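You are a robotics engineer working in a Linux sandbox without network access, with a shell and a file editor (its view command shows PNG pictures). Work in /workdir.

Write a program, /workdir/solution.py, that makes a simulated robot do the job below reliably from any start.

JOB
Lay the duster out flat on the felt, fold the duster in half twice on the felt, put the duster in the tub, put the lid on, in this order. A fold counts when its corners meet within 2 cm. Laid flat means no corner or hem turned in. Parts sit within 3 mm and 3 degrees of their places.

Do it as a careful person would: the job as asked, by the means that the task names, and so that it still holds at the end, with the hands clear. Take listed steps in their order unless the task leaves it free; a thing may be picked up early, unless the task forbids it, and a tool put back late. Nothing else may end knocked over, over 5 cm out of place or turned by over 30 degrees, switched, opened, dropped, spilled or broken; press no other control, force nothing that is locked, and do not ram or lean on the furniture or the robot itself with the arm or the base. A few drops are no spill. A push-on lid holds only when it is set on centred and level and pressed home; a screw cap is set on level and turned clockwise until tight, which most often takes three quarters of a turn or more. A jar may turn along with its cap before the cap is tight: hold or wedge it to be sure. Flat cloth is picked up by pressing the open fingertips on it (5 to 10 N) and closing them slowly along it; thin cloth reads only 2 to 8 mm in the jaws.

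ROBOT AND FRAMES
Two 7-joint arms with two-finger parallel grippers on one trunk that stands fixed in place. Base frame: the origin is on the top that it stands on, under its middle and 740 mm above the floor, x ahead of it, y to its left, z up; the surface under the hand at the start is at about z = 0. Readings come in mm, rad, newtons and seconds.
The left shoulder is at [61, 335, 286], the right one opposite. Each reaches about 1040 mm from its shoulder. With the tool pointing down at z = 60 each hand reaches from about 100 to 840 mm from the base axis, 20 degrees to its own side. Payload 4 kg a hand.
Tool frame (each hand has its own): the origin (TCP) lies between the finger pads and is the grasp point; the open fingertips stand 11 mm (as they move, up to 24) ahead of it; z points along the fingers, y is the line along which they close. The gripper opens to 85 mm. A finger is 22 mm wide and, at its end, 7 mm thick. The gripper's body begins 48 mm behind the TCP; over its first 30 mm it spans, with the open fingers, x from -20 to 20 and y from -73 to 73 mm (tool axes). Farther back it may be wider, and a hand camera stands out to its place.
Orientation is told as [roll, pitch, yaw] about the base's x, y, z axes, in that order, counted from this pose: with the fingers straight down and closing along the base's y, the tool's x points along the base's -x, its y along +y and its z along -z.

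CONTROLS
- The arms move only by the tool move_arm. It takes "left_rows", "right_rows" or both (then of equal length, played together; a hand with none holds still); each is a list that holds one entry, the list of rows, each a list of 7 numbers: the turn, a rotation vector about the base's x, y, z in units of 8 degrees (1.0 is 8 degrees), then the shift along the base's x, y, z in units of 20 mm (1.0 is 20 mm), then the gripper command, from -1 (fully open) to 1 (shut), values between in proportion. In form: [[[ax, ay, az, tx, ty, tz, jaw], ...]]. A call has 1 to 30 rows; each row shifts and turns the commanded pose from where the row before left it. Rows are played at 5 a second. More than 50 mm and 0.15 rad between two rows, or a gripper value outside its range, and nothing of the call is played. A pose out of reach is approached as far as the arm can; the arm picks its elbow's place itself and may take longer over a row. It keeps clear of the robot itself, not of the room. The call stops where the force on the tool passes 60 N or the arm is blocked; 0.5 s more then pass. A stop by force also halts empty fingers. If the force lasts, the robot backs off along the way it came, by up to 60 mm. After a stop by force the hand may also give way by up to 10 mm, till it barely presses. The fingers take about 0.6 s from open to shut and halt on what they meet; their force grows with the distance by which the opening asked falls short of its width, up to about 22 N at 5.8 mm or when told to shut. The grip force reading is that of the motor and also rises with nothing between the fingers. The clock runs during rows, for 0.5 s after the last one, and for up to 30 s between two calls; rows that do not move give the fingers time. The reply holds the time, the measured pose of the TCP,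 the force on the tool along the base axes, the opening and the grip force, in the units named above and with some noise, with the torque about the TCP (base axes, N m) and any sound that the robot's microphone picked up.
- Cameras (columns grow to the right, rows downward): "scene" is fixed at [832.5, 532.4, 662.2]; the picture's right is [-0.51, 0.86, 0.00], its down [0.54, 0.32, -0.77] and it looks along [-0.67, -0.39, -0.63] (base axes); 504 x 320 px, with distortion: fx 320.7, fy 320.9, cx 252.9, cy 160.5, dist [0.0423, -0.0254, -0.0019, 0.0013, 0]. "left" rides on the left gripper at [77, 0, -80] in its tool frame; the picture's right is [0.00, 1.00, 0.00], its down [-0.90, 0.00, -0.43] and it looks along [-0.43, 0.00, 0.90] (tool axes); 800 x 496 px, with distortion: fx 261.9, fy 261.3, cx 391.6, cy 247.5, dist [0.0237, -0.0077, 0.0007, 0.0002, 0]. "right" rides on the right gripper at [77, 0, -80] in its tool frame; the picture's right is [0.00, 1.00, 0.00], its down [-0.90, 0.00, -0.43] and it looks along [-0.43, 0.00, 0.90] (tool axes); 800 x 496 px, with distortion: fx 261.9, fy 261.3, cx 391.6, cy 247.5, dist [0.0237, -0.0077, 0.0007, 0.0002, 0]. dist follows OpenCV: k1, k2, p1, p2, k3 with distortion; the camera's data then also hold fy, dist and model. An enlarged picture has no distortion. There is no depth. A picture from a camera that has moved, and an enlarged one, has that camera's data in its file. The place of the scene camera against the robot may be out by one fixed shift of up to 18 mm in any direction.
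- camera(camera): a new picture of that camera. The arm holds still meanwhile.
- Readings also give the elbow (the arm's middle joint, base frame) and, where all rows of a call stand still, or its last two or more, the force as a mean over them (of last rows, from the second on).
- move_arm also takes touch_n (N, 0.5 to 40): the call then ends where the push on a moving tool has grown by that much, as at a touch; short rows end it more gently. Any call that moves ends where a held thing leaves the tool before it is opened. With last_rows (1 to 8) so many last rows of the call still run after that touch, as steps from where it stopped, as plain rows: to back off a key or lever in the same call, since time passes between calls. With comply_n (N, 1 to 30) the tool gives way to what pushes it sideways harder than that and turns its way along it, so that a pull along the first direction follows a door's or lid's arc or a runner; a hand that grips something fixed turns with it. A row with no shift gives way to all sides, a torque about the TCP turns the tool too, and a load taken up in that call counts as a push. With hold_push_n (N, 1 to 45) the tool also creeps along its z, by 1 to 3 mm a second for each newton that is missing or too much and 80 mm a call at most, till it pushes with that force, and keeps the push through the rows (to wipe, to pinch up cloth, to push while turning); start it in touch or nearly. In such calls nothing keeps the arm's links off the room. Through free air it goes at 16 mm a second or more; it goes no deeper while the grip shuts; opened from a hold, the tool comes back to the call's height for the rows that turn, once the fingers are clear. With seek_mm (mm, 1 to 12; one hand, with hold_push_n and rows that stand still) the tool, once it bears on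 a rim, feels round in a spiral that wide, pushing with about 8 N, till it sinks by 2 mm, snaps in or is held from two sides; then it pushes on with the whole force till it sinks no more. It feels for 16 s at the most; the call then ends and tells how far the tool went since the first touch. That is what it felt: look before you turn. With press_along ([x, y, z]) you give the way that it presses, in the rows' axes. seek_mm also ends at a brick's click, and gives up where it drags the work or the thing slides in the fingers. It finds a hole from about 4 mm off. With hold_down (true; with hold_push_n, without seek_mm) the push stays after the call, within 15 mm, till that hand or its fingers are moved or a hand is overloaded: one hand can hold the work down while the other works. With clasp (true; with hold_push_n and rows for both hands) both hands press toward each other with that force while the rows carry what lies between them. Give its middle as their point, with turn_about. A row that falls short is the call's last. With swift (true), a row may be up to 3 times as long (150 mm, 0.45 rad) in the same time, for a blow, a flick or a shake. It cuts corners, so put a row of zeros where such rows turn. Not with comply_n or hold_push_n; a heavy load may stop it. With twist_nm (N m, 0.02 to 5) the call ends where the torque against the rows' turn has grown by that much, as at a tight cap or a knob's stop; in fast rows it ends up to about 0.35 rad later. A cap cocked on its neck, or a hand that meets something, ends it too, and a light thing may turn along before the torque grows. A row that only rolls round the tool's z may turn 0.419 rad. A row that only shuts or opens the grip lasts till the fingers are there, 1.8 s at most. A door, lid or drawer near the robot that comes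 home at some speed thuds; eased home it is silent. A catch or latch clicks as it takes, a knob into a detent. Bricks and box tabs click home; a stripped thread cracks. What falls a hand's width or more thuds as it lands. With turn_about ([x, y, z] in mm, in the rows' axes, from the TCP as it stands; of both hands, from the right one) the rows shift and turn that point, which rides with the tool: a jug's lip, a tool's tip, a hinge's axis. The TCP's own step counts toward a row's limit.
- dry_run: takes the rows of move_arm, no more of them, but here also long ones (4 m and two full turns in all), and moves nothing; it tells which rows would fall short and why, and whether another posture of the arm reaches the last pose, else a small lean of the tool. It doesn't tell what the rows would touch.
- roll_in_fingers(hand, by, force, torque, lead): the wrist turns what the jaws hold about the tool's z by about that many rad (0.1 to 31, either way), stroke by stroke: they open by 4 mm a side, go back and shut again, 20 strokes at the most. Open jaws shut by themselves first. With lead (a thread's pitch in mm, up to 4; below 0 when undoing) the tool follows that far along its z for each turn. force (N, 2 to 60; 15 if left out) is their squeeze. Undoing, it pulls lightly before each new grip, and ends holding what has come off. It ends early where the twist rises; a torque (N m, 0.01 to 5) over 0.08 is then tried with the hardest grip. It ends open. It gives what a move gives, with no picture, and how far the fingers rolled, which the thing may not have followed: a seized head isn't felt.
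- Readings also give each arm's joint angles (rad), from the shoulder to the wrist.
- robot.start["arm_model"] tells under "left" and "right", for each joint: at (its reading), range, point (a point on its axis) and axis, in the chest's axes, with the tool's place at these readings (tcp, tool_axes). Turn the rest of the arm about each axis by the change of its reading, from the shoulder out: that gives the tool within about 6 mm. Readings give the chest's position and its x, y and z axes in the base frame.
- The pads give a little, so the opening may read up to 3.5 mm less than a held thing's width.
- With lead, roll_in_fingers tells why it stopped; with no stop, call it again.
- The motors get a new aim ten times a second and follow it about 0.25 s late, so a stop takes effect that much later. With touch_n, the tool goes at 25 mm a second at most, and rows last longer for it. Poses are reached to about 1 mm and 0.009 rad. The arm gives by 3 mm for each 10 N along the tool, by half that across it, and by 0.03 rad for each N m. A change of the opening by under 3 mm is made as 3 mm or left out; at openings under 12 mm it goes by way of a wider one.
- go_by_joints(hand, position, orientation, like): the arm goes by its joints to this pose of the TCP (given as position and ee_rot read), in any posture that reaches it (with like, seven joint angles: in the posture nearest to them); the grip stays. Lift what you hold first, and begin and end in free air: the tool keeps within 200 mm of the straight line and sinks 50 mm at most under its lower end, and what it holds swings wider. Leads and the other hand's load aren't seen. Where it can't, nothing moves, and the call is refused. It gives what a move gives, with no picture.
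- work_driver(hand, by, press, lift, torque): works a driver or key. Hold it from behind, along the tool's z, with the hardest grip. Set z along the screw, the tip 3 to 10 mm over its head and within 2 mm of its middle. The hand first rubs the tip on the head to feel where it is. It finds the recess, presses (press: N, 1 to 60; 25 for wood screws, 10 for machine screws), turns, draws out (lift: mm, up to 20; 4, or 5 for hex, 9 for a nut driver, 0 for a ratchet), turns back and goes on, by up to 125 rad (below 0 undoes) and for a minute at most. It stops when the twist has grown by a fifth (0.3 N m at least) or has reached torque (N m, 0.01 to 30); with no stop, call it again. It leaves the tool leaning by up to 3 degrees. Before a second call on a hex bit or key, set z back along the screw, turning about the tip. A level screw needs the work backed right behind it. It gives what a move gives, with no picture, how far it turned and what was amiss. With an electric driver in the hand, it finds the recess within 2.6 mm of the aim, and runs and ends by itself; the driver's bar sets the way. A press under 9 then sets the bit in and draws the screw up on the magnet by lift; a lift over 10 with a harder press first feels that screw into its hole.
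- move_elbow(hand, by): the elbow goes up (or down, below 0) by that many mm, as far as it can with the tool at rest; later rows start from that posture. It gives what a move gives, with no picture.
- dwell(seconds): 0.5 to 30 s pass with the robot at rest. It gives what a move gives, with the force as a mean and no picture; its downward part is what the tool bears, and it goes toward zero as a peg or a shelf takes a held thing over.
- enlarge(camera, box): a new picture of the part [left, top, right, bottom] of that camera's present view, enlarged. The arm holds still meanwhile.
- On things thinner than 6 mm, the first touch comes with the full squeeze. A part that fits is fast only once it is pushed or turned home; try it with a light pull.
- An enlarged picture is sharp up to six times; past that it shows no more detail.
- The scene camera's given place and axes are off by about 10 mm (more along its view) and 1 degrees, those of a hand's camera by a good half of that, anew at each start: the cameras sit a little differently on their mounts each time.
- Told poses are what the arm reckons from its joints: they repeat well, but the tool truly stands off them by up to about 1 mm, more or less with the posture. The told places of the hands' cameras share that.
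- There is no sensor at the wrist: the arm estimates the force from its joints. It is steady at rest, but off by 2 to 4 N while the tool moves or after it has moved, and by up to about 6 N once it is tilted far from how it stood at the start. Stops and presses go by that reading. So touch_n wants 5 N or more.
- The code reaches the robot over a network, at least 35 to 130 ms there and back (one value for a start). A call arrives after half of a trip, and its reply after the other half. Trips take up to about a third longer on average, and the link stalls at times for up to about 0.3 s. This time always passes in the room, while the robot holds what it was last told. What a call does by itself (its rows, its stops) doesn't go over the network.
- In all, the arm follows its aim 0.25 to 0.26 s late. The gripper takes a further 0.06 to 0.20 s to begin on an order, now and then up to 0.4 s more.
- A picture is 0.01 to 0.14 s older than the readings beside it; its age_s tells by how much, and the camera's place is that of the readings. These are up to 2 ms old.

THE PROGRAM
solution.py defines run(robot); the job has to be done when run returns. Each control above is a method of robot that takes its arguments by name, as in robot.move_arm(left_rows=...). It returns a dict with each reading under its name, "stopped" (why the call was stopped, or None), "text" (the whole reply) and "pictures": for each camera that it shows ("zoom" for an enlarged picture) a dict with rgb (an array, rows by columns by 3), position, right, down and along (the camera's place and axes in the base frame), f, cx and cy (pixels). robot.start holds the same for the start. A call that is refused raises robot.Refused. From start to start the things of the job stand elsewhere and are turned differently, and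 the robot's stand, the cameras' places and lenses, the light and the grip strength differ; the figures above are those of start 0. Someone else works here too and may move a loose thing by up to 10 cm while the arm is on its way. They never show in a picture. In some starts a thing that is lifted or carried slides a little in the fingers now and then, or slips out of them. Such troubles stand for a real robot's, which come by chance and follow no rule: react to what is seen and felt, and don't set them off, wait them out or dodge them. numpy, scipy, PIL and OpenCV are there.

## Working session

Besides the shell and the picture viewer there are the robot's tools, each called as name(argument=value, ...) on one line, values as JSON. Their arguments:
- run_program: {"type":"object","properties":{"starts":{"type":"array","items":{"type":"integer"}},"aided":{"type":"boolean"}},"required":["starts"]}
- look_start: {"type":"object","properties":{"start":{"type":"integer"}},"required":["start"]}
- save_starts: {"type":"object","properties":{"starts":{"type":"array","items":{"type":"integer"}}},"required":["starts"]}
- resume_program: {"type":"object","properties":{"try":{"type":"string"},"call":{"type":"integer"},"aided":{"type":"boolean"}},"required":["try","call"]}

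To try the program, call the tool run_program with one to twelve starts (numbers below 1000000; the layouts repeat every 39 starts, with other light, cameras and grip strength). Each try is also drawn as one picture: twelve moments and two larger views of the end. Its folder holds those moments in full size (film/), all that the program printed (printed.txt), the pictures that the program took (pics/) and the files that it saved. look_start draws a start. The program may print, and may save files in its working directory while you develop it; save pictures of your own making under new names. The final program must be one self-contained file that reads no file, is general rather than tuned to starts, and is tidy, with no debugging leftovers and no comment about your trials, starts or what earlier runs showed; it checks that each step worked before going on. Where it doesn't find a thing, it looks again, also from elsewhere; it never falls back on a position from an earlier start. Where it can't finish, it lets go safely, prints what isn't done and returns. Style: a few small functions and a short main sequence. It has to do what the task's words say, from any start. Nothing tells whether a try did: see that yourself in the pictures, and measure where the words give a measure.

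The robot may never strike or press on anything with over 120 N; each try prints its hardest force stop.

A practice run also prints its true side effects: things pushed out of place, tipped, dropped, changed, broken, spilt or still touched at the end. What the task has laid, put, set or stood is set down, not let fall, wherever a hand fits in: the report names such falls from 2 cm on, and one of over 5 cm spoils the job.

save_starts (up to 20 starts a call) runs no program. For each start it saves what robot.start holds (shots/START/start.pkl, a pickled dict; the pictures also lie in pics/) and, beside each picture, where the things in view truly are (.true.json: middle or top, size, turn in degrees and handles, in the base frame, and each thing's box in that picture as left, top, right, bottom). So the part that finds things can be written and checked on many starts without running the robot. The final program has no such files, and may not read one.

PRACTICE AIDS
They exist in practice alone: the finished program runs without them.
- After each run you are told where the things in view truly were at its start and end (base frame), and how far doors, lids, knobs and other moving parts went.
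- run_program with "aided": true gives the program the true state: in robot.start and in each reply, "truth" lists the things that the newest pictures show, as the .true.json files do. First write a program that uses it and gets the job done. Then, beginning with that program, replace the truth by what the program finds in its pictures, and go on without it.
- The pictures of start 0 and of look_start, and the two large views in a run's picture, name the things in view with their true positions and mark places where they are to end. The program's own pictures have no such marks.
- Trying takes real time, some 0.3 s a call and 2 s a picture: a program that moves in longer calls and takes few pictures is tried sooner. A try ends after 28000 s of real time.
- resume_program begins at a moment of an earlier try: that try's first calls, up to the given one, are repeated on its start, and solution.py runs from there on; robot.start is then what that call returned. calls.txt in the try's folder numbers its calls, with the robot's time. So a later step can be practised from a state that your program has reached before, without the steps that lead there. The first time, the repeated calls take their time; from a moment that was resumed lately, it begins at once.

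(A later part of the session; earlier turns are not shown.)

```bash
cd /workdir; cat src/e_cloth.py
```

```text
# ---------------------------------------------------------------- pinching and laying cloth

def middle_of(poses):
    return np.mean([pose.at for pose in poses.values()])


def stances(bench, poses):
    """(cost, poses) with the leans that the arms need; near the table a hand's two fingers stay level."""
    cost, leant = 0, {}
    for hand, pose in poses.items():
        way, inward = np.exp(1j * pose.yaw), middle_of(poses) - pose.at
        splay = way * along(inward, way) / (abs(inward) + 1) * max(0, 100 - abs(inward)) / 800
        strain, leant[hand] = bench.stance(hand, pose._replace(lean=splay), ANY_LEAN if pose.z > 40 else SIDE_LEAN * way)
        cost += strain
    return cost + crowding(leant), leant


def touching(poses):
    """The poses shifted so that the lower edges of leaning fingertips touch where their middles were."""
    return {hand: pose._replace(at=pose.at + 9 * pose.lean / max(abs(pose.lean), 0.2)) for hand, pose in poses.items()}


def pinch_stances(bench, grips):
    """(cost, poses) for every way to share the grips out among the hands, the best first."""
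    found = []
    for hands, sides in product(permutations(HANDS, len(grips)), product((1j, -1j), repeat=len(grips))):
        cost, poses = stances(bench, {hand: Pose(grip.at, 0, wound(hand, grip.at, np.angle(grip.inward * side)), 0j)
                                      for hand, grip, side in zip(hands, grips, sides)})
        found.append((cost, touching(poses)))
    return sorted(found, key=cost_of)


def clutter(bench, points, overhang=-20):
    """The cost of cloth lying at these points, off the felt or against other things."""
    gaps = [overhang - outside(bench.felt, points), FELT.side / 2 + along(points - bench.felt.at, bench.wall),
            outside(bench.tub, points) - 20, outside(bench.lid, points) - 12]
    gaps += [abs(points - post) - 66 for post in (MAST, *SHOULDER.values())]
    return sum((max(0, -gap.min()) / 11) ** 2 for gap in gaps)


def rectangle(length, width):
    ring = np.exp(2j * np.pi * np.arange(48) / 48)
    ring /= np.maximum(abs(ring.real), abs(ring.imag))
    return (ring.real * length + 1j * ring.imag * width) / 2


def lay_plans(bench, held, ahead, lay, limit=OUT):
    """(cost, way, path) for hanging the cloth over a spot's far end (4 stops) and drawing it down; the best first."""
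    middle, height, plans = middle_of(held), max(pose.z for pose in held.values()), []
    high = lay.length + 50
    for spot_cost, centre, way in lay.spots:
        end, turn = centre + way * lay.behind, np.angle(way / ahead)
        across = end - way * lay.run - middle
        stops = [(middle + across * share, turn * share, max(z * high, min(height, high)))
                 for share, z in ((0, 0.45), (0.3, 0.9), (0.65, 1), (1, 1))]
        stops += [(end + way * s, turn, z) for s, z in ((15 - lay.run, lay.length + 22), (130 - lay.run, lay.length - 35),
                                                        (-lay.length / 2 + 8, lay.length / 2 - 5), (-15, 32), (10, 14), (0, 2))]
        base, worst, path = spot_cost + abs(turn) / 3 + abs(across) / 800, 0, []
        for at, angle, z in reversed(stops):
            if base + worst >= limit:
                break
            cost, poses = stances(bench, {hand: Pose(at + (pose.at - middle) * np.exp(1j * angle), z, pose.yaw + angle, 0j)
                                          for hand, pose in held.items()})
            worst, path = max(worst, cost), [poses] + path
        if base + worst < limit:
            plans.append((base + worst, way, path))
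            limit = min(limit, base + worst + 2)
    return sorted(plans, key=cost_of)


def best_move(bench, moves):
    """Of (cost, move)s the one that costs least with the arms' strain, its pinching poses and the path after them."""
    limit, best = min(moves, key=cost_of)[0] + 3 * OUT, None
    for doubt, move in sorted(moves, key=cost_of):
        for cost, poses in pinch_stances(bench, move.grips) if doubt < limit else ():
            if cost < OUT:
                for lay_cost, _, path in lay_plans(bench, poses, move.ahead, move.lay, min(OUT, 2 * (limit - doubt) - cost))[:1]:
                    limit, best = doubt + (cost + lay_cost) / 2, (move, poses, path)
    if not best:
        raise Hitch('the duster lies out of reach')
    return best


def hover(bench, poses, widths, then, ring=None):
    """Takes the open fingers over their places; with a ring, sees that the duster still lies so."""
    bench.arms.jaws.update(zip(poses, widths))
    bench.go({hand: backed_off(pose, 70) for hand, pose in poses.items()}, then)
    if ring is not None and not all(still_there(bench.picture(hand), ring, pose.at, 10) for hand, pose in poses.items()):
        raise Hitch('the duster has been moved')


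def touch_down(bench, poses):
    bench.arms.follow([{hand: backed_off(pose, 22) for hand, pose in poses.items()}], 20)
    bench.arms.feel([{hand: backed_off(pose, 1) for hand, pose in poses.items()}], 5, 7)


def pinch(bench, poses, force, creeps=(0, 0), pauses=()):
    """Presses the hovering fingers on the cloth and shuts them, each hand creeping as given meanwhile."""
    arms, width = bench.arms, max(bench.arms.jaws[hand] for hand in poses)
    touch_down(bench, poses)
    for wide, narrow in zip((width, *pauses), (*pauses, 0)):
        arms.rub({hand: creep * (wide - narrow) / width for hand, creep in zip(poses, creeps)}, narrow, force, 6 * (wide == width))
    bench.creeps = {hand: creep / np.exp(1j * poses[hand].yaw) for hand, creep in zip(poses, creeps)}
    if not all(map(arms.holds, poses)):
        wipe_off(bench, width + 6)
        raise Hitch('the pinch took nothing')


def try_hold(bench, hands, width):
    """Lifts the pinched cloth a little, and lays it back if a hand turns out to have lost it."""
    arms, down = bench.arms, bench.arms.poses(hands)
    arms.play(arms.rows([raised(down, 35)] * 3, 12, 0.14))
    if not all(map(arms.holds, hands)):
        arms.play(arms.rows([raised(down, 3)], 12, 0.14))
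        wipe_off(bench, width + 6)
        raise Hitch('the pinch did not hold')


def hang(bench, hands, ahead, lay):
    """Carries the cloth to where it hangs ready to be laid; returns the way that it will be drawn and that path."""
    for _, way, path in lay_plans(bench, bench.arms.poses(hands), ahead, lay, 2 * OUT)[:6]:
        if bench.arms.can_follow(path):
            bench.arms.follow(path[:4])
            bench.duster = middle_of(path[-1]) - way * lay.behind
            return way, path[4:]
    raise Hitch('there is no way to lay the duster from this hold')


def wipe_off(bench, width):
    """Lets go of a pinch on the table: the fingers press and wipe back the way they crept as they open."""
    arms = bench.arms
    held = arms.poses(bench.creeps)
    bench.last_held = [pose.at for pose in held.values()]
    arms.rub({hand: -1.4 * bench.creeps[hand] * np.exp(1j * pose.yaw) for hand, pose in held.items()}, width, 5, 3)
    arms.follow([raised(arms.poses(held), 70)], 25)


def set_down(bench):
    """After a hitch: lowers what is still held, on the felt if it can, lets go of it and lifts the hands."""
    arms = bench.arms
    held = arms.poses([hand for hand in HANDS if arms.holds(hand)])
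    if held and max(pose.z for pose in held.values()) > 40:
        over_felt = {hand: pose._replace(at=pose.at + bench.middle - middle_of(held), z=60) for hand, pose in held.items()}
        try:
            bench.go(stances(bench, over_felt)[1])
        except Hitch:
            pass
        arms.feel([{hand: arms.pose(hand)._replace(z=10) for hand in held}], 20, 10)
        bench.duster = middle_of(arms.poses(held))
    for hand in HANDS:
        arms.set_jaws([hand], max(arms.jaws[hand], 45))
        if arms.pose(hand).z < 90:
            arms.play(arms.rows([{hand: arms.pose(hand)._replace(z=100)}], 25, 0.14))


def felt_spots(bench, length, width, onward):
    """The best (cost, middle, way)s for cloth of this size on the felt; onward(middle, way) costs the next step."""
    spots, shape = [], rectangle(length, width)
    room = (FELT.side - width) / 2 - 12
    for way in bench.felt.axis * np.exp(2j * np.pi * np.arange(24) / 24):
        fits = sorted([(clutter(bench, middle + way * shape) + abs(middle - bench.middle) / 400, middle)
                       for middle in grid(bench.felt.at, room, room / 4, bench.felt.axis).ravel()], key=cost_of)
        spots += [(cost, middle, way) for cost, middle in fits if cost < fits[0][0] + 1]
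    spots = sorted(spots, key=cost_of)
    spots = [spot for spot in spots if spot[0] < spots[0][0] + 4]
    spots = sorted([(cost + onward(middle, way), middle, way) for cost, middle, way in spots[::len(spots) // 150 + 1]], key=cost_of)
    kept = []
    for cost, middle, way in spots:
        if not any(abs(way - other) < 0.3 and abs(middle - near) < 45 for _, near, other in kept):
            kept.append((cost - spots[0][0], middle, way))
    return kept[:16]


# ---------------------------------------------------------------- spreading the duster

CORNER_WIDTH, CREASE_WIDTH = 44, 46
RIDGE_TURNS = ((0, 0), (1.5, 0.7), (1.5, -0.7))  # (doubt, turn of the fingers)s
VARIANT = [0]


def corner_grip(corner, other, turn):
    """The grip near a corner that leaves its tip free; the other hand takes the other corner."""
    toward = unit(other.at - corner.at)
    if VARIANT[0]:
        depth = np.clip(38 - corner.blunt - 12 * max(0, corner.angle - np.pi / 2), 28, 38)
        return Grip(corner.at + corner.inward * depth, corner.inward * 1j * np.exp(1j * turn))
    return Grip(corner.at + corner.inward * np.clip(27 - corner.blunt, 20, 26) + 21 * toward, toward * np.exp(1j * turn))


def plan_lays(bench):
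    """Plans how the duster is laid on the felt, from a hem or from one corner, so that two hands reach it afterwards."""
    def two_hands(middle, outwards, size):
        return pinch_stances(bench, [Grip(middle + size * out, 1j * out) for out in outwards])[0][0] / 2

    def onward(middle, way):
        costs = (extra + two_hands(middle, hem * unit(1 + np.array([1j, -1j])), 172) for extra, hem in ((0, -way), (1, 1j * way), (1, -1j * way)))
        tail = next(costs)
        return tail if tail < 1.5 else min(tail, *costs)
    bench.middle = bench.felt.at
    bench.hem = Lay(286, 370, 123, felt_spots(bench, DUSTER_SIDE, DUSTER_SIDE, onward))
    bench.middle = middle = bench.hem.spots[0][1]
    kite = np.r_[np.linspace(-250, 200, 12), 100j, -100j]
    drapes = [(clutter(bench, middle + way * kite, 30) / 2 + min(two_hands(middle, (way, -way), 160), 6), middle, way)
              for way in bench.felt.axis * np.exp(2j * np.pi * np.arange(12) / 12)]
    bench.drape = Lay(380, 440, 165, sorted(drapes, key=cost_of))


def falseness(corner):
    """How little this looks like one of the duster's own corners, lying open."""
    return min(max((corner.angle - np.pi / 2) / 0.25, (np.pi / 2 - corner.angle) / 0.8) + max(0, corner.blunt - 3) / 4, 4)


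def spreading_moves(ring, drape, hem, last_held):
    """(doubt, move)s: two corners for two hands, best those of one hem; else any point of the outline for one hand."""
    corners, moves = corners_of(ring), []
    for a, b in permutations(corners, 2):
        length, ahead = abs(b.at - a.at), -1j * unit(b.at - a.at)
        beyond = along(ring - a.at, ahead)
        if length > 150 and beyond.max() < 25 - beyond.min():
            lesser, greater = sorted(map(falseness, (a, b)))
            doubt = lesser + greater / 2 + max(0, 285 - length) / 50 + 1.5 * (length > 325) + beyond.max() / 25
            doubt += sum(abs(corner.at - at) < 75 for corner in (a, b) for at in last_held) ** 2 * (len(last_held) - 1) * 0.6
            moves += [(doubt + one + other, Move([corner_grip(a, b, turn), corner_grip(b, a, other_turn)], ahead, hem))
                      for (one, turn), (other, other_turn) in product(RIDGE_TURNS, repeat=2)]
    for corner in corners:
        moves.append((11 + falseness(corner) - abs(corner.at - ring.mean()) / 150, Move([Grip(corner.at + 32 * corner.inward, 1j * corner.inward)], -corner.inward, drape)))
    for point, inward in zip(ring[::25], 1j * unit(np.roll(ring, -8) - np.roll(ring, 8))[::25]):
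        moves.append((15, Move([Grip(point + 24 * inward, inward)], -inward, drape)))
    return moves


def stretch(bench, sure):
    """Draws the hands apart until the cloth between them is taut: by a little where it is sure to be a whole hem."""
    arms = bench.arms

    def apart(by):
        held = arms.poses()
        return [{hand: pose._replace(at=pose.at + by / 2 * unit(pose.at - middle_of(held))) for hand, pose in held.items()}]

    def span():
        return abs(arms.pose('left').at - arms.pose('right').at)
    arms.follow(apart(5), 3)
    if not sure and arms.feel(apart(max(285 - span(), 4)), 2, 3.5):
        arms.follow(apart(-5))


def creeps_of(grips):
    """Shutting fingers take up cloth, so two hands have to near each other meanwhile."""
    middle = np.mean([grip.at for grip in grips])
    towards = [(middle - grip.at) / (abs(middle - grip.at) + 1) for grip in grips]
    return [way * abs(along(grip.inward, way)) * (CORNER_WIDTH / 2 - 1) for way, grip in zip(towards, grips)]


def spread(bench, ring, moves):
    """One round of lifting the duster and laying it down again."""
    nearly_flat = area(ring) > 0.89 * DUSTER_SIDE ** 2
    move, poses, path = best_move(bench, moves)
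    hands = list(poses)
    hover(bench, poses, [CORNER_WIDTH] * 2, path, ring if nearly_flat else None)
    pinch(bench, poses, 8, creeps_of(move.grips))
    try_hold(bench, hands, CORNER_WIDTH)
    way, path = hang(bench, hands, move.ahead, move.lay)
    if len(hands) == 2:
        stretch(bench, nearly_flat and abs(move.grips[0].at - move.grips[1].at) > 200)
        _, path = hang(bench, hands, way, move.lay)
    bench.arms.follow(path, 25)
    wipe_off(bench, CORNER_WIDTH + 6)


def smooth(bench, ring):
    """Presses on both ends of each hem that two hands reach, and pulls it straight."""
    arms, quad = bench.arms, quad_of(ring)
    spots = quad + 26 * unit(ring.mean() - quad)
    for ends in zip(spots, np.roll(spots, -1)):
        way = unit(ends[1] - ends[0])
        cost, poses = min((stances(bench, {hand: Pose(at, 0, wound(hand, at, np.angle(way * turn)), 0j) for hand, at, turn in zip(hands, ends, turns)})
                           for hands, turns in product(permutations(HANDS), product(QUARTERS, repeat=2))), key=cost_of)
        if cost < OUT / 2:
            hover(bench, poses, (0, 0), ())
            touch_down(bench, poses)
            arms.rub(dict(zip(poses, (-12 * way, 12 * way))), 0, 6, 4)
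            arms.follow([raised(arms.poses(), 60)], 25)


def turned_in(ring):
    """The corners of the open duster that have no point; each with its place if it had one."""
    quad, found = quad_of(ring), []
    for index, (before, corner, after) in enumerate(zip(np.roll(quad, 1), quad, np.roll(quad, -1))):
        inward = unit(unit(before - corner) + unit(after - corner))
        depth = along(ring - corner, inward)
        if depth.min() > 10 or np.ptp(along(ring[depth < depth.min() + 8], 1j * inward)) > 31:
            found.append(Corner(corner, inward, np.pi / 2, depth.min(), index))
    return found


def sweep_out(bench, ring, corner):
    """Pins the cloth behind a corner with one finger, while the other skims outward and opens what lies folded on top."""
    arms, width = bench.arms, np.clip(2 * corner.blunt + 12, 38, 80)
    cost, poses = pinch_stances(bench, [Grip(corner.at + corner.inward * (width + 6), corner.inward)])[0]
    if cost < OUT:
        poses = {hand: pose._replace(lean=pose.lean - 0.04 * corner.inward) for hand, pose in poses.items()}
        hover(bench, poses, [0], (), ring)
        touch_down(bench, poses)
        arms.rub({hand: -corner.inward * width / 2 for hand in poses}, width, 5, 4)
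        arms.follow([raised(arms.poses(poses), 70)], 25)


def turn_over(bench, ring, corner):
    """Lifts the duster by its sides near a hem that ends in this corner, and lays it on its face."""
    moves, lay = [], Lay(212, 296, 63, bench.hem.spots)
    for first in (corner.index - 1, corner.index):
        a, b, c, d = np.roll(quad_of(ring), -first)
        across, ways = unit(b - a), (unit(d - a), unit(c - b))
        grips = [Grip(a + 80 * ways[0] + 18 * across, ways[0]), Grip(b + 80 * ways[1] - 18 * across, ways[1])]
        moves.append((0, Move(grips, unit(sum(ways)), lay)))
    move, poses, path = best_move(bench, moves)
    hover(bench, poses, [CREASE_WIDTH] * 2, path, ring)
    pinch(bench, poses, 7)
    try_hold(bench, HANDS, CREASE_WIDTH)
    path = hang(bench, HANDS, move.ahead, lay)[1]
    bench.arms.follow(path[:-2] + [raised(path[-1], 9)], 25)
    release_crease(bench)


def release_crease(bench):
    bench.last_held = [pose.at for pose in bench.arms.poses().values()]
    bench.arms.set_jaws(HANDS, 18)
    bench.arms.follow([raised(bench.arms.poses(), 70)], 25)


def lies_open(bench, ring, share):
    """Whether the duster lies on the felt as a square that covers this share of its full size."""
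    quad = quad_of(ring)
    return (area(ring) > share * DUSTER_SIDE ** 2 and outside(bench.felt, ring).max() < 8
            and abs(quad - np.roll(quad, 1)).min() > share * DUSTER_SIDE)


def lies_flat(bench, ring):
    """Whether the duster lies fully open on the felt, with four pointed corners and straight hems."""
    return (lies_open(bench, ring, 0.945) and outside(bench.felt, ring).max() < 0 and not turned_in(ring)
            and all(stray < 12 for _, _, stray in sides_of(ring, corners_of(ring))))


def tidy(bench, ring):
    """Opens the corners of the open duster and straightens its hems; returns its outline then."""
    for _ in range(2):
        if turned_in(ring):
            for corner in turned_in(ring):
                sweep_out(bench, ring, corner)
            ring = bench.outline()
        if not lies_open(bench, ring, 0.86) or any(corner.blunt > 13 for corner in turned_in(ring)):
            break
        smooth(bench, ring)
        ring = bench.outline()
        if lies_flat(bench, ring) or not lies_open(bench, ring, 0.93):
            break
    return ring


def flatten(bench, ring):
    """Lays the duster out, beginning with this outline, until it lies flat; returns its outline then."""
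    hitches = untidy = 0
    while bench.has_time():
        try:
            ring = bench.outline() if ring is None else ring
            if lies_open(bench, ring, 0.86) and not hitches:
                ring = tidy(bench, ring)
                if lies_flat(bench, ring):
                    return ring
                untidy += 1
                if untidy % 2 == 0 and lies_open(bench, ring, 0.86) and turned_in(ring):
                    turn_over(bench, ring, max(turned_in(ring), key=lambda corner: corner.blunt))
                    ring = bench.outline()
            VARIANT[0] = bench.random.integers(2)
            moves = spreading_moves(ring, bench.drape, bench.hem, bench.last_held)
            crowded = 6 * hitches * (outside(bench.felt, ring.mean()) > 0)
            spread(bench, ring, [(doubt + bench.random.normal(0, 0.2 + 0.6 * hitches) + crowded * len(move.grips), move) for doubt, move in moves])
            hitches = 0
        except Hitch:
            set_down(bench)
            hitches += 1
        ring = None
    raise Hitch('the duster does not come to lie flat')
```

```bash
cd /workdir; cat src/f_fold.py; cat src/f_tub.py
```

```text
# ---------------------------------------------------------------- folding

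HALF = DUSTER_SIDE / 2
FOLD_LAY = ((-215, 160), (-205, 125), (-140, 100), (-75, 65), (-25, 28), (0, 11))  # (ahead of the end, height)s
RIDGE_WIDTH = 56


def carried(held, to, turn, z):
    """The hands' poses after they are taken together to that middle and height, and turned about it."""
    spin, level = np.exp(1j * turn), np.mean([pose.z for pose in held.values()])
    return {hand: Pose(to + (pose.at - middle_of(held)) * spin, z + pose.z - level, pose.yaw + turn, pose.lean * spin)
            for hand, pose in held.items()}


def steady_stances(bench, stops, limit):
    """(cost, first poses) with one sideways lean for each hand that serves at all the stops."""
    cost, leans = 0, {}
    for hand in stops[0]:
        best = limit, 0
        for lean in SIDE_LEAN:
            worst = 40 * lean ** 2
            for pose in (stop[hand] for stop in stops):
                if worst < best[0]:
                    worst = max(worst, 40 * lean ** 2 + bench.strain(hand, pose._replace(lean=pose.lean + lean * np.exp(1j * pose.yaw))))
            best = min(best, (worst, lean), key=cost_of)
        cost, leans[hand] = cost + best[0], best[1]
        if cost >= limit:
            return np.inf, None
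    leant = [{hand: pose._replace(lean=pose.lean + leans[hand] * np.exp(1j * pose.yaw)) for hand, pose in stop.items()} for stop in stops]
    cost += max(map(crowding, leant))
    return (cost, leant[0]) if cost < limit else (np.inf, None)


def holds_of(grips):
    """Every way to share two grips out among the hands; near each other, they lean apart."""
    apart = grips[1].at - grips[0].at
    splays = np.array([1, -1]) * unit(apart) * max(0, 170 - abs(apart)) / 600
    for hands, sides in product(permutations(HANDS), product((1j, -1j), repeat=2)):
        yield {hand: Pose(grip.at, 0, wound(hand, grip.at, np.angle(grip.inward * side)), splay)
               for hand, grip, side, splay in zip(hands, grips, sides, splays)}


def fold_path(held, ahead, middle, way):
    """Lifts a crease, and draws it down that way so that the halves lie on each other with their middle there."""
    end, turn = middle + way * 62, np.angle(way / ahead)
    start, (run, top) = middle_of(held), FOLD_LAY[0]
    rise = [carried(held, start + (end + way * run - start) * share, turn * share, z) for share, z in ((0, 100), (0, top), (0.5, top))]
    return rise + [carried(held, end + way * s, turn, z) for s, z in FOLD_LAY]


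def fold_cost(bench, held, ahead, middle, way, limit):
    """(cost, pinching poses) for a fold by this hold."""
    path = fold_path(held, ahead, middle, way)
    cost, poses = steady_stances(bench, [held, path[-1], path[3]], limit)
    return cost + abs(np.angle(way / ahead)) / 2 + abs(middle - 45 * way - middle_of(held)) / 400, poses


def best_fold(bench, creases, spots):
    """The pinching poses, the side that they face, and the spot for the easiest fold along one of these creases."""
    best, limit = None, 2 * OUT
    holds = [(held, grips[0].inward * side) for grips in creases for held in holds_of(grips) for side in (1, -1)
             if steady_stances(bench, [held], OUT)[0] < OUT]
    for (spot_cost, middle, way), (held, ahead) in product(spots, holds):
        if spot_cost < limit and along(way, ahead) > -0.1:
            cost, poses = fold_cost(bench, held, ahead, middle, way, min(OUT, limit - spot_cost))
            if spot_cost + cost < limit:
                best, limit = (touching(poses), ahead, middle, way), spot_cost + cost
    if not best:
        raise Hitch('the hands do not reach to fold the duster')
    return best


def fold_spots(bench, width, onward):
    """(cost, middle, way)s on the felt for a folded duster of this width; onward(middle, way) costs the next step."""
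    spots, shape, trail = [], rectangle(HALF + 20, width + 10), np.linspace(-0.5j, 0.5j, 7) * width - 140
    for way in bench.felt.axis * np.exp(2j * np.pi * np.arange(12) / 12):
        for middle in grid(bench.felt.at, 105, 52.5, bench.felt.axis).ravel():
            cost = clutter(bench, middle + way * shape, -10) + clutter(bench, middle + way * trail, 30) / 8
            if cost < 3:
                spots.append((cost + onward(middle, way), middle, way))
    return sorted(spots, key=cost_of)


def second_fold_cost(bench, middle, way):
    best = OUT
    for held in holds_of([Grip(middle + side * 60 * way, 1j * way) for side in (1, -1)]):
        for ahead, shift in product((1j * way, -1j * way), (0, -60)):
            best = min(best, fold_cost(bench, held, ahead, middle + shift * ahead, ahead, best)[0])
    return best


def facing(ring, way):
    """The outline's corners, beginning with the side that faces that way."""
    quad = quad_of(ring)
    return np.roll(quad, -np.argmax(along(quad + np.roll(quad, -1), way)))


def lay_crease(bench, held, ahead, middle, way):
    path, bench.duster = fold_path(held, ahead, middle, way), middle
    bench.arms.follow(path[:4], 25)
    bench.arms.follow(path[4:], 20)
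    release_crease(bench)


def as_reached(bench, poses):
    return {hand: pose._replace(at=bench.arms.pose(hand).at) for hand, pose in poses.items()}


def fold_once(bench, ring):
    """Lifts the flat duster by the middles of two hems and lays it down double; returns the way to its crease."""
    quad = quad_of(ring)
    middles, creases = (quad + np.roll(quad, -1)) / 2, []
    for a, b in (middles[::2], middles[1::2]):
        across = unit(b - a)
        creases.append([Grip(a + 18 * across, 1j * across), Grip(b - 18 * across, 1j * across)])
    poses, *lay = best_fold(bench, creases, fold_spots(bench, DUSTER_SIDE, lambda *spot: second_fold_cost(bench, *spot)))
    hover(bench, poses, [CREASE_WIDTH] * 2, fold_path(poses, *lay), ring)
    pinch(bench, poses, 7)
    lay_crease(bench, as_reached(bench, poses), *lay)
    return lay[-1]


def take_ridge(bench, poses):
    """Pinches the folded edge and lifts it, which raises both layers as a ridge between the other hand's fingers."""
    arms, (at_hems, at_fold) = bench.arms, poses
    held = {at_hems: backed_off(poses[at_hems], 5)}
    arms.follow([held], 20)
    pinch(bench, {at_fold: poses[at_fold]}, 7)
    lifter, inward = as_reached(bench, poses)[at_fold], unit(poses[at_hems].at - poses[at_fold].at)
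    arms.follow([{at_fold: lifter._replace(at=lifter.at + 4 * inward, z=40)}], 15)
    arms.set_jaws([at_hems], 14)
    held[at_fold] = lifter._replace(z=16)
    arms.follow([held], 15)
    arms.set_jaws([at_hems], 0)
    if not arms.holds(at_hems):
        raise Hitch('the ridge was missed')
    held[at_fold] = held[at_fold]._replace(at=lifter.at - 2 * inward)
    return held


def fold_again(bench, ring, to_crease):
    """Lifts the doubled duster across its middle and lays it down fourfold; returns the way to the new crease."""
    quad = facing(ring, -to_crease)
    across, hems = 1j * unit(quad[1] - quad[0]), quad[:2].mean()
    fold = hems + across * along(quad[2:].mean() - hems, across)
    crease = [Grip(hems + 18 * across, 1j * across), Grip(fold - 8 * across, 1j * across)]
    spots = fold_spots(bench, HALF, lambda middle, way: stowing_plan(bench, Grip(middle + 52 * way, -way), ROUGH_LEANS)[0])
    poses, *lay = best_fold(bench, [crease], spots)
    hover(bench, poses, (RIDGE_WIDTH, CREASE_WIDTH), fold_path(poses, *lay), ring)
    lay_crease(bench, take_ridge(bench, poses), *lay)
    return lay[-1]


def is_folded(bench, ring, to_crease, width):
    """Whether the duster lies on the felt as a neat oblong; a layer that is askew or short makes another stand out."""
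    quad = facing(ring, to_crease)
    local = (ring - quad[:2].mean()) / (1j * unit(quad[1] - quad[0]))
    return (HALF - 12 < local.real.max() < HALF + 12 and width - 14 < np.ptp(local.imag) < width + 16
            and area(ring) > 0.9 * HALF * width and outside(bench.felt, ring).max() < 5)


# ---------------------------------------------------------------- the tub

TUB_LAY = ((-130, 155), (-115, 125), (-60, 100), (-15, 72), (15, 52), (30, 30), (32, 16))  # (ahead of its middle, height)s
TUB_LEANS = [complex(pitch, roll) for roll in (0, 0.15, -0.15, 0.3, -0.3) for pitch in (0.2, 0.4, 0)]
ROUGH_LEANS = [0.3, 0.2 + 0.25j, 0.2 - 0.25j]
BITE, BITE_WIDTH, FOUR_LAYERS = 52, 60, 4


def tub_path(held, ahead, tub, way, lean):
    """Lifts the folded duster by its crease and draws it over the tub's rim and down inside, that way."""
    (hand, pose), top = *held.items(), TUB_LAY[0][1]
    lay = [Pose(tub.at + way * s, z, pose.yaw + np.angle(way / ahead), way * lean) for s, z in TUB_LAY]
    rise = [between(pose, lay[0], share)._replace(z=z) for share, z in ((0, top / 2), (0.15, top), (0.6, top))]
    return [{hand: stop} for stop in rise + lay]


def stowing_plan(bench, grip, leans):
    """(cost, pinching pose, way, lean) for the easiest way to take the duster to the tub by this grip."""
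    best = 2 * OUT, None, 0, 0
    for hand, side in product(HANDS, (1j, -1j)):
        yaw = wound(hand, grip.at, np.angle(grip.inward * side))
        pinch_cost, pose = bench.stance(hand, Pose(grip.at, 0, yaw, 0j), SIDE_LEAN * np.exp(1j * yaw))
        for way, lean in product(bench.tub.axis * QUARTERS, leans):
            cost = pinch_cost + 30 * abs(pose.lean) ** 2 + 25 * lean.imag ** 2 + 3 * (lean.real - 0.25) ** 2
            cost += abs(np.angle(-way / grip.inward)) / 2 + abs(bench.tub.at - 130 * way - grip.at) / 300
            if cost < best[0]:
                path = tub_path({hand: pose}, -grip.inward, bench.tub, way, lean)
                cost += max(bench.strain(hand, path[k][hand]) for k in (2, 3, -1))
                best = min(best, (cost, {hand: pose}, way, lean), key=cost_of)
    return best


def stow(bench, ring, to_crease):
    """Sweeps all layers at the crease into the fingers, and lays the duster in the tub."""
    arms, quad = bench.arms, facing(ring, to_crease)
    ahead = -1j * unit(quad[1] - quad[0])
    bench.tub = bench.measure(TUB, bench.tub)
    _, poses, way, lean = stowing_plan(bench, Grip(quad[:2].mean() - ahead * (BITE - BITE_WIDTH / 2), -ahead), TUB_LEANS)
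    if not poses:
        raise Hitch('no hand reaches both the duster and the tub')
    (hand, pose), = touching(poses).items()
    tipped = {hand: pose._replace(lean=pose.lean - 0.05 * ahead)}  # the outer finger is to stay on the felt
    hover(bench, tipped, [BITE_WIDTH], tub_path(poses, ahead, bench.tub, way, lean), ring)
    pinch(bench, tipped, 10, [-ahead * (BITE_WIDTH / 2 - 2)], pauses=(35, 18))
    if arms.state[hand + '_opening'] < FOUR_LAYERS:
        wipe_off(bench, 30)
        raise Hitch('the pinch missed some layers')
    lay_in_tub(bench, as_reached(bench, {hand: pose}), ahead, way, lean)


def lay_in_tub(bench, held, ahead, way, lean):
    """Draws the duster over the rim, looks whether the tub still stands there, and lowers it inside."""
    arms, (hand,) = bench.arms, held
    for _ in range(4):
        path = tub_path(held, ahead, bench.tub, way, lean)
        arms.follow(path[:4], 25)
        arms.follow(path[4:7], 18)
        seen = locate(bench.picture(hand), FULL_TUB, bench.tub.at, 130)
        if not seen or abs(seen.at - bench.tub.at) < 9:
            break
        held, ahead, bench.tub = arms.poses(held), way, seen
        way = max(seen.axis * QUARTERS, key=lambda quarter: along(quarter, ahead))
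    if arms.feel(path[7:], 5, 12) and arms.pose(hand).z > 25:
        raise Hitch('the hand met the tub')
    arms.set_jaws([hand], 30)
    arms.follow([raised(arms.poses(held), 70)], 20)


def tub_contents(bench):
    """The outline of the duster if most of it lies in the tub, else None."""
    bench.tub = bench.measure(FULL_TUB, bench.tub)
    ring = duster_ring([bench.view], bench.tub.at, 200, 1.2, bench.felt, None)
    return ring if ring is not None and outside(bench.tub, ring.mean()) < 0 else None


def lies_neatly(bench, ring):
    """Whether the duster lies within the tub's walls, still folded to a square."""
    sides = cv2.minAreaRect(np.float32(np.c_[ring.real, ring.imag]))[1]
    return outside(bench.tub, ring).max() < 0 and HALF - 16 < min(sides) and max(sides) < HALF + 22 and area(ring) > 0.86 * np.prod(sides)


def fetch_out(bench, ring):
    """Lifts the duster out of the tub and lays it on the felt."""
    middle = bench.tub.at + (ring.mean() - bench.tub.at) * min(1, 25 / abs(ring.mean() - bench.tub.at))
    moves = [(0, Move([Grip(middle, way)], ahead, bench.drape)) for way in bench.tub.axis * QUARTERS[:2] for ahead in QUARTERS]
    move, poses, path = best_move(bench, moves)
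    hover(bench, raised(poses, 14), [BITE_WIDTH], path)
    pinch(bench, raised(poses, 14), 8)
    bench.arms.follow(hang(bench, list(poses), move.ahead, move.lay)[1], 25)
    wipe_off(bench, CORNER_WIDTH)


def fold_and_stow(bench):
    """Takes each step only when the pictures show that the one before it worked; else it begins anew."""
    creases, stowed = [], False
    while bench.has_time():
        try:
            ring = tub_contents(bench) if stowed else None
            if ring is not None:
                if len(creases) == 2 and lies_neatly(bench, ring):
                    return
                creases = []
                fetch_out(bench, ring)
            ring, stowed = bench.outline(), False
            if len(creases) == 2 and is_folded(bench, ring, creases[1], HALF):
                stowed = True
                stow(bench, ring, creases[1])
            elif creases and is_folded(bench, ring, creases[0], DUSTER_SIDE):
                creases = [creases[0], fold_again(bench, ring, creases[0])]
            else:
                creases = []
                creases = [fold_once(bench, flatten(bench, ring))]
        except Hitch:
            set_down(bench)
    raise Hitch('it does not come to lie folded in the tub')


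# ---------------------------------------------------------------- the lid

KNOB = 28
ASKEW_LID = LID._replace(top=33)


def sized_up(view, kind, seen):
    """The true place of a lid that was looked for at the kind's height, and its true height, from its apparent size."""
    x, y, z = view.frame(view.mount)[0]
    scale = kind.side / seen.side
    return Square(complex(x, y) + (seen.at - complex(x, y)) * scale, seen.axis, kind.side), z - (z - kind.top) * scale


def find_lid(bench):
    """The lid and the height of its top: on the table, on the tub, or roughly where it leans on something."""
    for attempt in range(6):
        view = bench.look_down(bench.lid.at, 270, bench.lid.axis)
        rough = search([view], ASKEW_LID, bench.lid.at, 130)
        if rough and abs(rough.at - bench.lid.at) < 35:
            seen = refine([view], ASKEW_LID, rough)
            if seen or attempt > 1:
                return sized_up(view, ASKEW_LID, seen) if seen else (rough, ASKEW_LID.top)
        bench.lid = rough or search(bench.all_views(), ASKEW_LID, bench.felt.at, 550) or bench.tub
    raise Hitch('the lid is not to be seen')


def moved_with(pose, lid, goal, about=0):
    """The hand's pose that puts the lid square on the goal's place, by a turn of about that much."""
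    turn = about + np.angle((goal.axis / lid.axis / np.exp(1j * about)) ** 4) / 4
    return Pose(goal.at + (pose.at - lid.at) * np.exp(1j * turn), pose.z, pose.yaw + turn, pose.lean * np.exp(1j * turn))


def lid_plan(bench, lid, top, goal):
    """The hand, its pose at the knob just over the lid's plate, and its turn for taking the lid to the goal."""
    found = []
    for hand, heading, lean, quarter in product(HANDS, np.arange(12) * np.pi / 6, SIDE_LEAN, QUARTERS):
        turn = np.angle(goal.axis * quarter / lid.axis)
        if abs(turn) < 2:
            knob = Pose(lid.at, top + 14 + 11 * abs(lean), wound(hand, lid.at, heading), lean * np.exp(1j * heading))
            take = backed_off(knob, -12)
            put = moved_with(take, lid, goal, turn)
            strain = max(bench.strain(hand, pose._replace(z=110)) for pose in (take, between(take, put, 0.5), put))
            found.append((strain + 12 * lean ** 2 + abs(turn) / 2, hand, take, turn))
    return min(found, key=cost_of)[1:]


def grip_knob(bench, hand, take, lid, top):
    """Lowers the open fingers round the knob while the lid is seen to stay, and shuts them."""
    arms = bench.arms
    arms.jaws[hand] = 66
    bench.go({hand: backed_off(take, 55)})
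    for back in (30, 0):
        seen = locate(bench.picture(hand), LID._replace(top=top), lid.at, 130)
        if not seen or abs(seen.at - lid.at) > (15 if top == ASKEW_LID.top else 5):
            raise Hitch('the lid has been moved')
        arms.feel([{hand: backed_off(take, back)}], 5, 9)
    arms.set_jaws([hand], KNOB + 6)
    arms.set_jaws([hand], 0)
    if abs(arms.state[hand + '_opening'] - KNOB) > 5:
        raise Hitch('the knob was missed')


def lower_lid(bench, hand, goal, top, turn=0):
    """Carries the gripped lid over the goal, squares it by sight, and presses it down; tells if it came to that height."""
    arms, pose = bench.arms, bench.arms.pose(hand)
    clear = pose._replace(z=max(pose.z + 10, 82))
    arms.follow([{hand: clear}, {hand: moved_with(clear, bench.lid, goal, turn)}], 20)
    pose, view = arms.pose(hand), bench.picture(hand)
    kind = LID._replace(top=pose.z - 3)
    bench.lid, height = sized_up(view, kind, locate(view, kind, pose.at, 30) or goal._replace(side=LID.side))
    home = moved_with(pose, bench.lid, goal)._replace(z=pose.z - height + top)
    arms.follow([{hand: home._replace(z=home.z + 14)}], 15)
    arms.feel([{hand: home._replace(z=home.z - 9)}], 3, 15)
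    bench.lid = goal
    if 3.5 < arms.pose(hand).z - home.z < 10 and top > LID.top:
        arms.play({hand: [[0] * 6 + [1]] * 2}, hold_push_n=15, seek_mm=5, press_along=[0, 0, -1])
    return arms.pose(hand).z - home.z < 3.5


def let_go(bench):
    """Sets down what is held, opens the fingers and draws low hands back."""
    arms = bench.arms
    for hand in HANDS:
        if arms.holds(hand) and arms.state[hand + '_contact_force'][2] < 8:
            arms.feel([{hand: arms.pose(hand)._replace(z=6)}], 5, 9)
        if arms.jaws[hand] < 60:
            arms.set_jaws([hand], 60)
        if arms.pose(hand).z < 100:
            arms.play(arms.rows([{hand: backed_off(arms.pose(hand), 50)}], 25, 0.14))


def put_lid_on(bench):
    """Seats the lid on the tub; where it does not go home it is laid on the felt, and tub and lid are measured anew."""
    aside, seated = Square(bench.middle, bench.felt.axis, LID.side), False
    for _ in range(10):
        try:
            lid, top = find_lid(bench)
            bench.lid = lid
            if seated and abs(top - SEATED_LID.top) < 5 and abs(lid.at - bench.tub.at) < 15:
                return
            seated, goal = False, aside
            if top < 20:
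                goal = bench.tub = bench.measure(FULL_TUB, bench.tub)
            hand, take, turn = lid_plan(bench, lid, top, goal)
            grip_knob(bench, hand, take, lid, top)
            seated = goal is not aside and lower_lid(bench, hand, goal, SEATED_LID.top, turn)
            if not seated:
                lower_lid(bench, hand, aside, LID.top, turn if goal is aside else 0)
        except Hitch:
            pass
        let_go(bench)
    raise Hitch('it does not go home')


def run(robot):
    bench = Bench(robot)
    for step, undone in ((survey, 'nothing is done'), (fold_and_stow, 'the duster is not put away and the lid is not on'),
                         (put_lid_on, 'the lid is not on')):
        try:
            step(bench)
        except (Hitch, robot.Refused) as hitch:
            print(f'Unfinished, {undone}: {hitch}.')
            return let_go(bench)
    print('The duster lies folded in the tub and the lid is on.')
```

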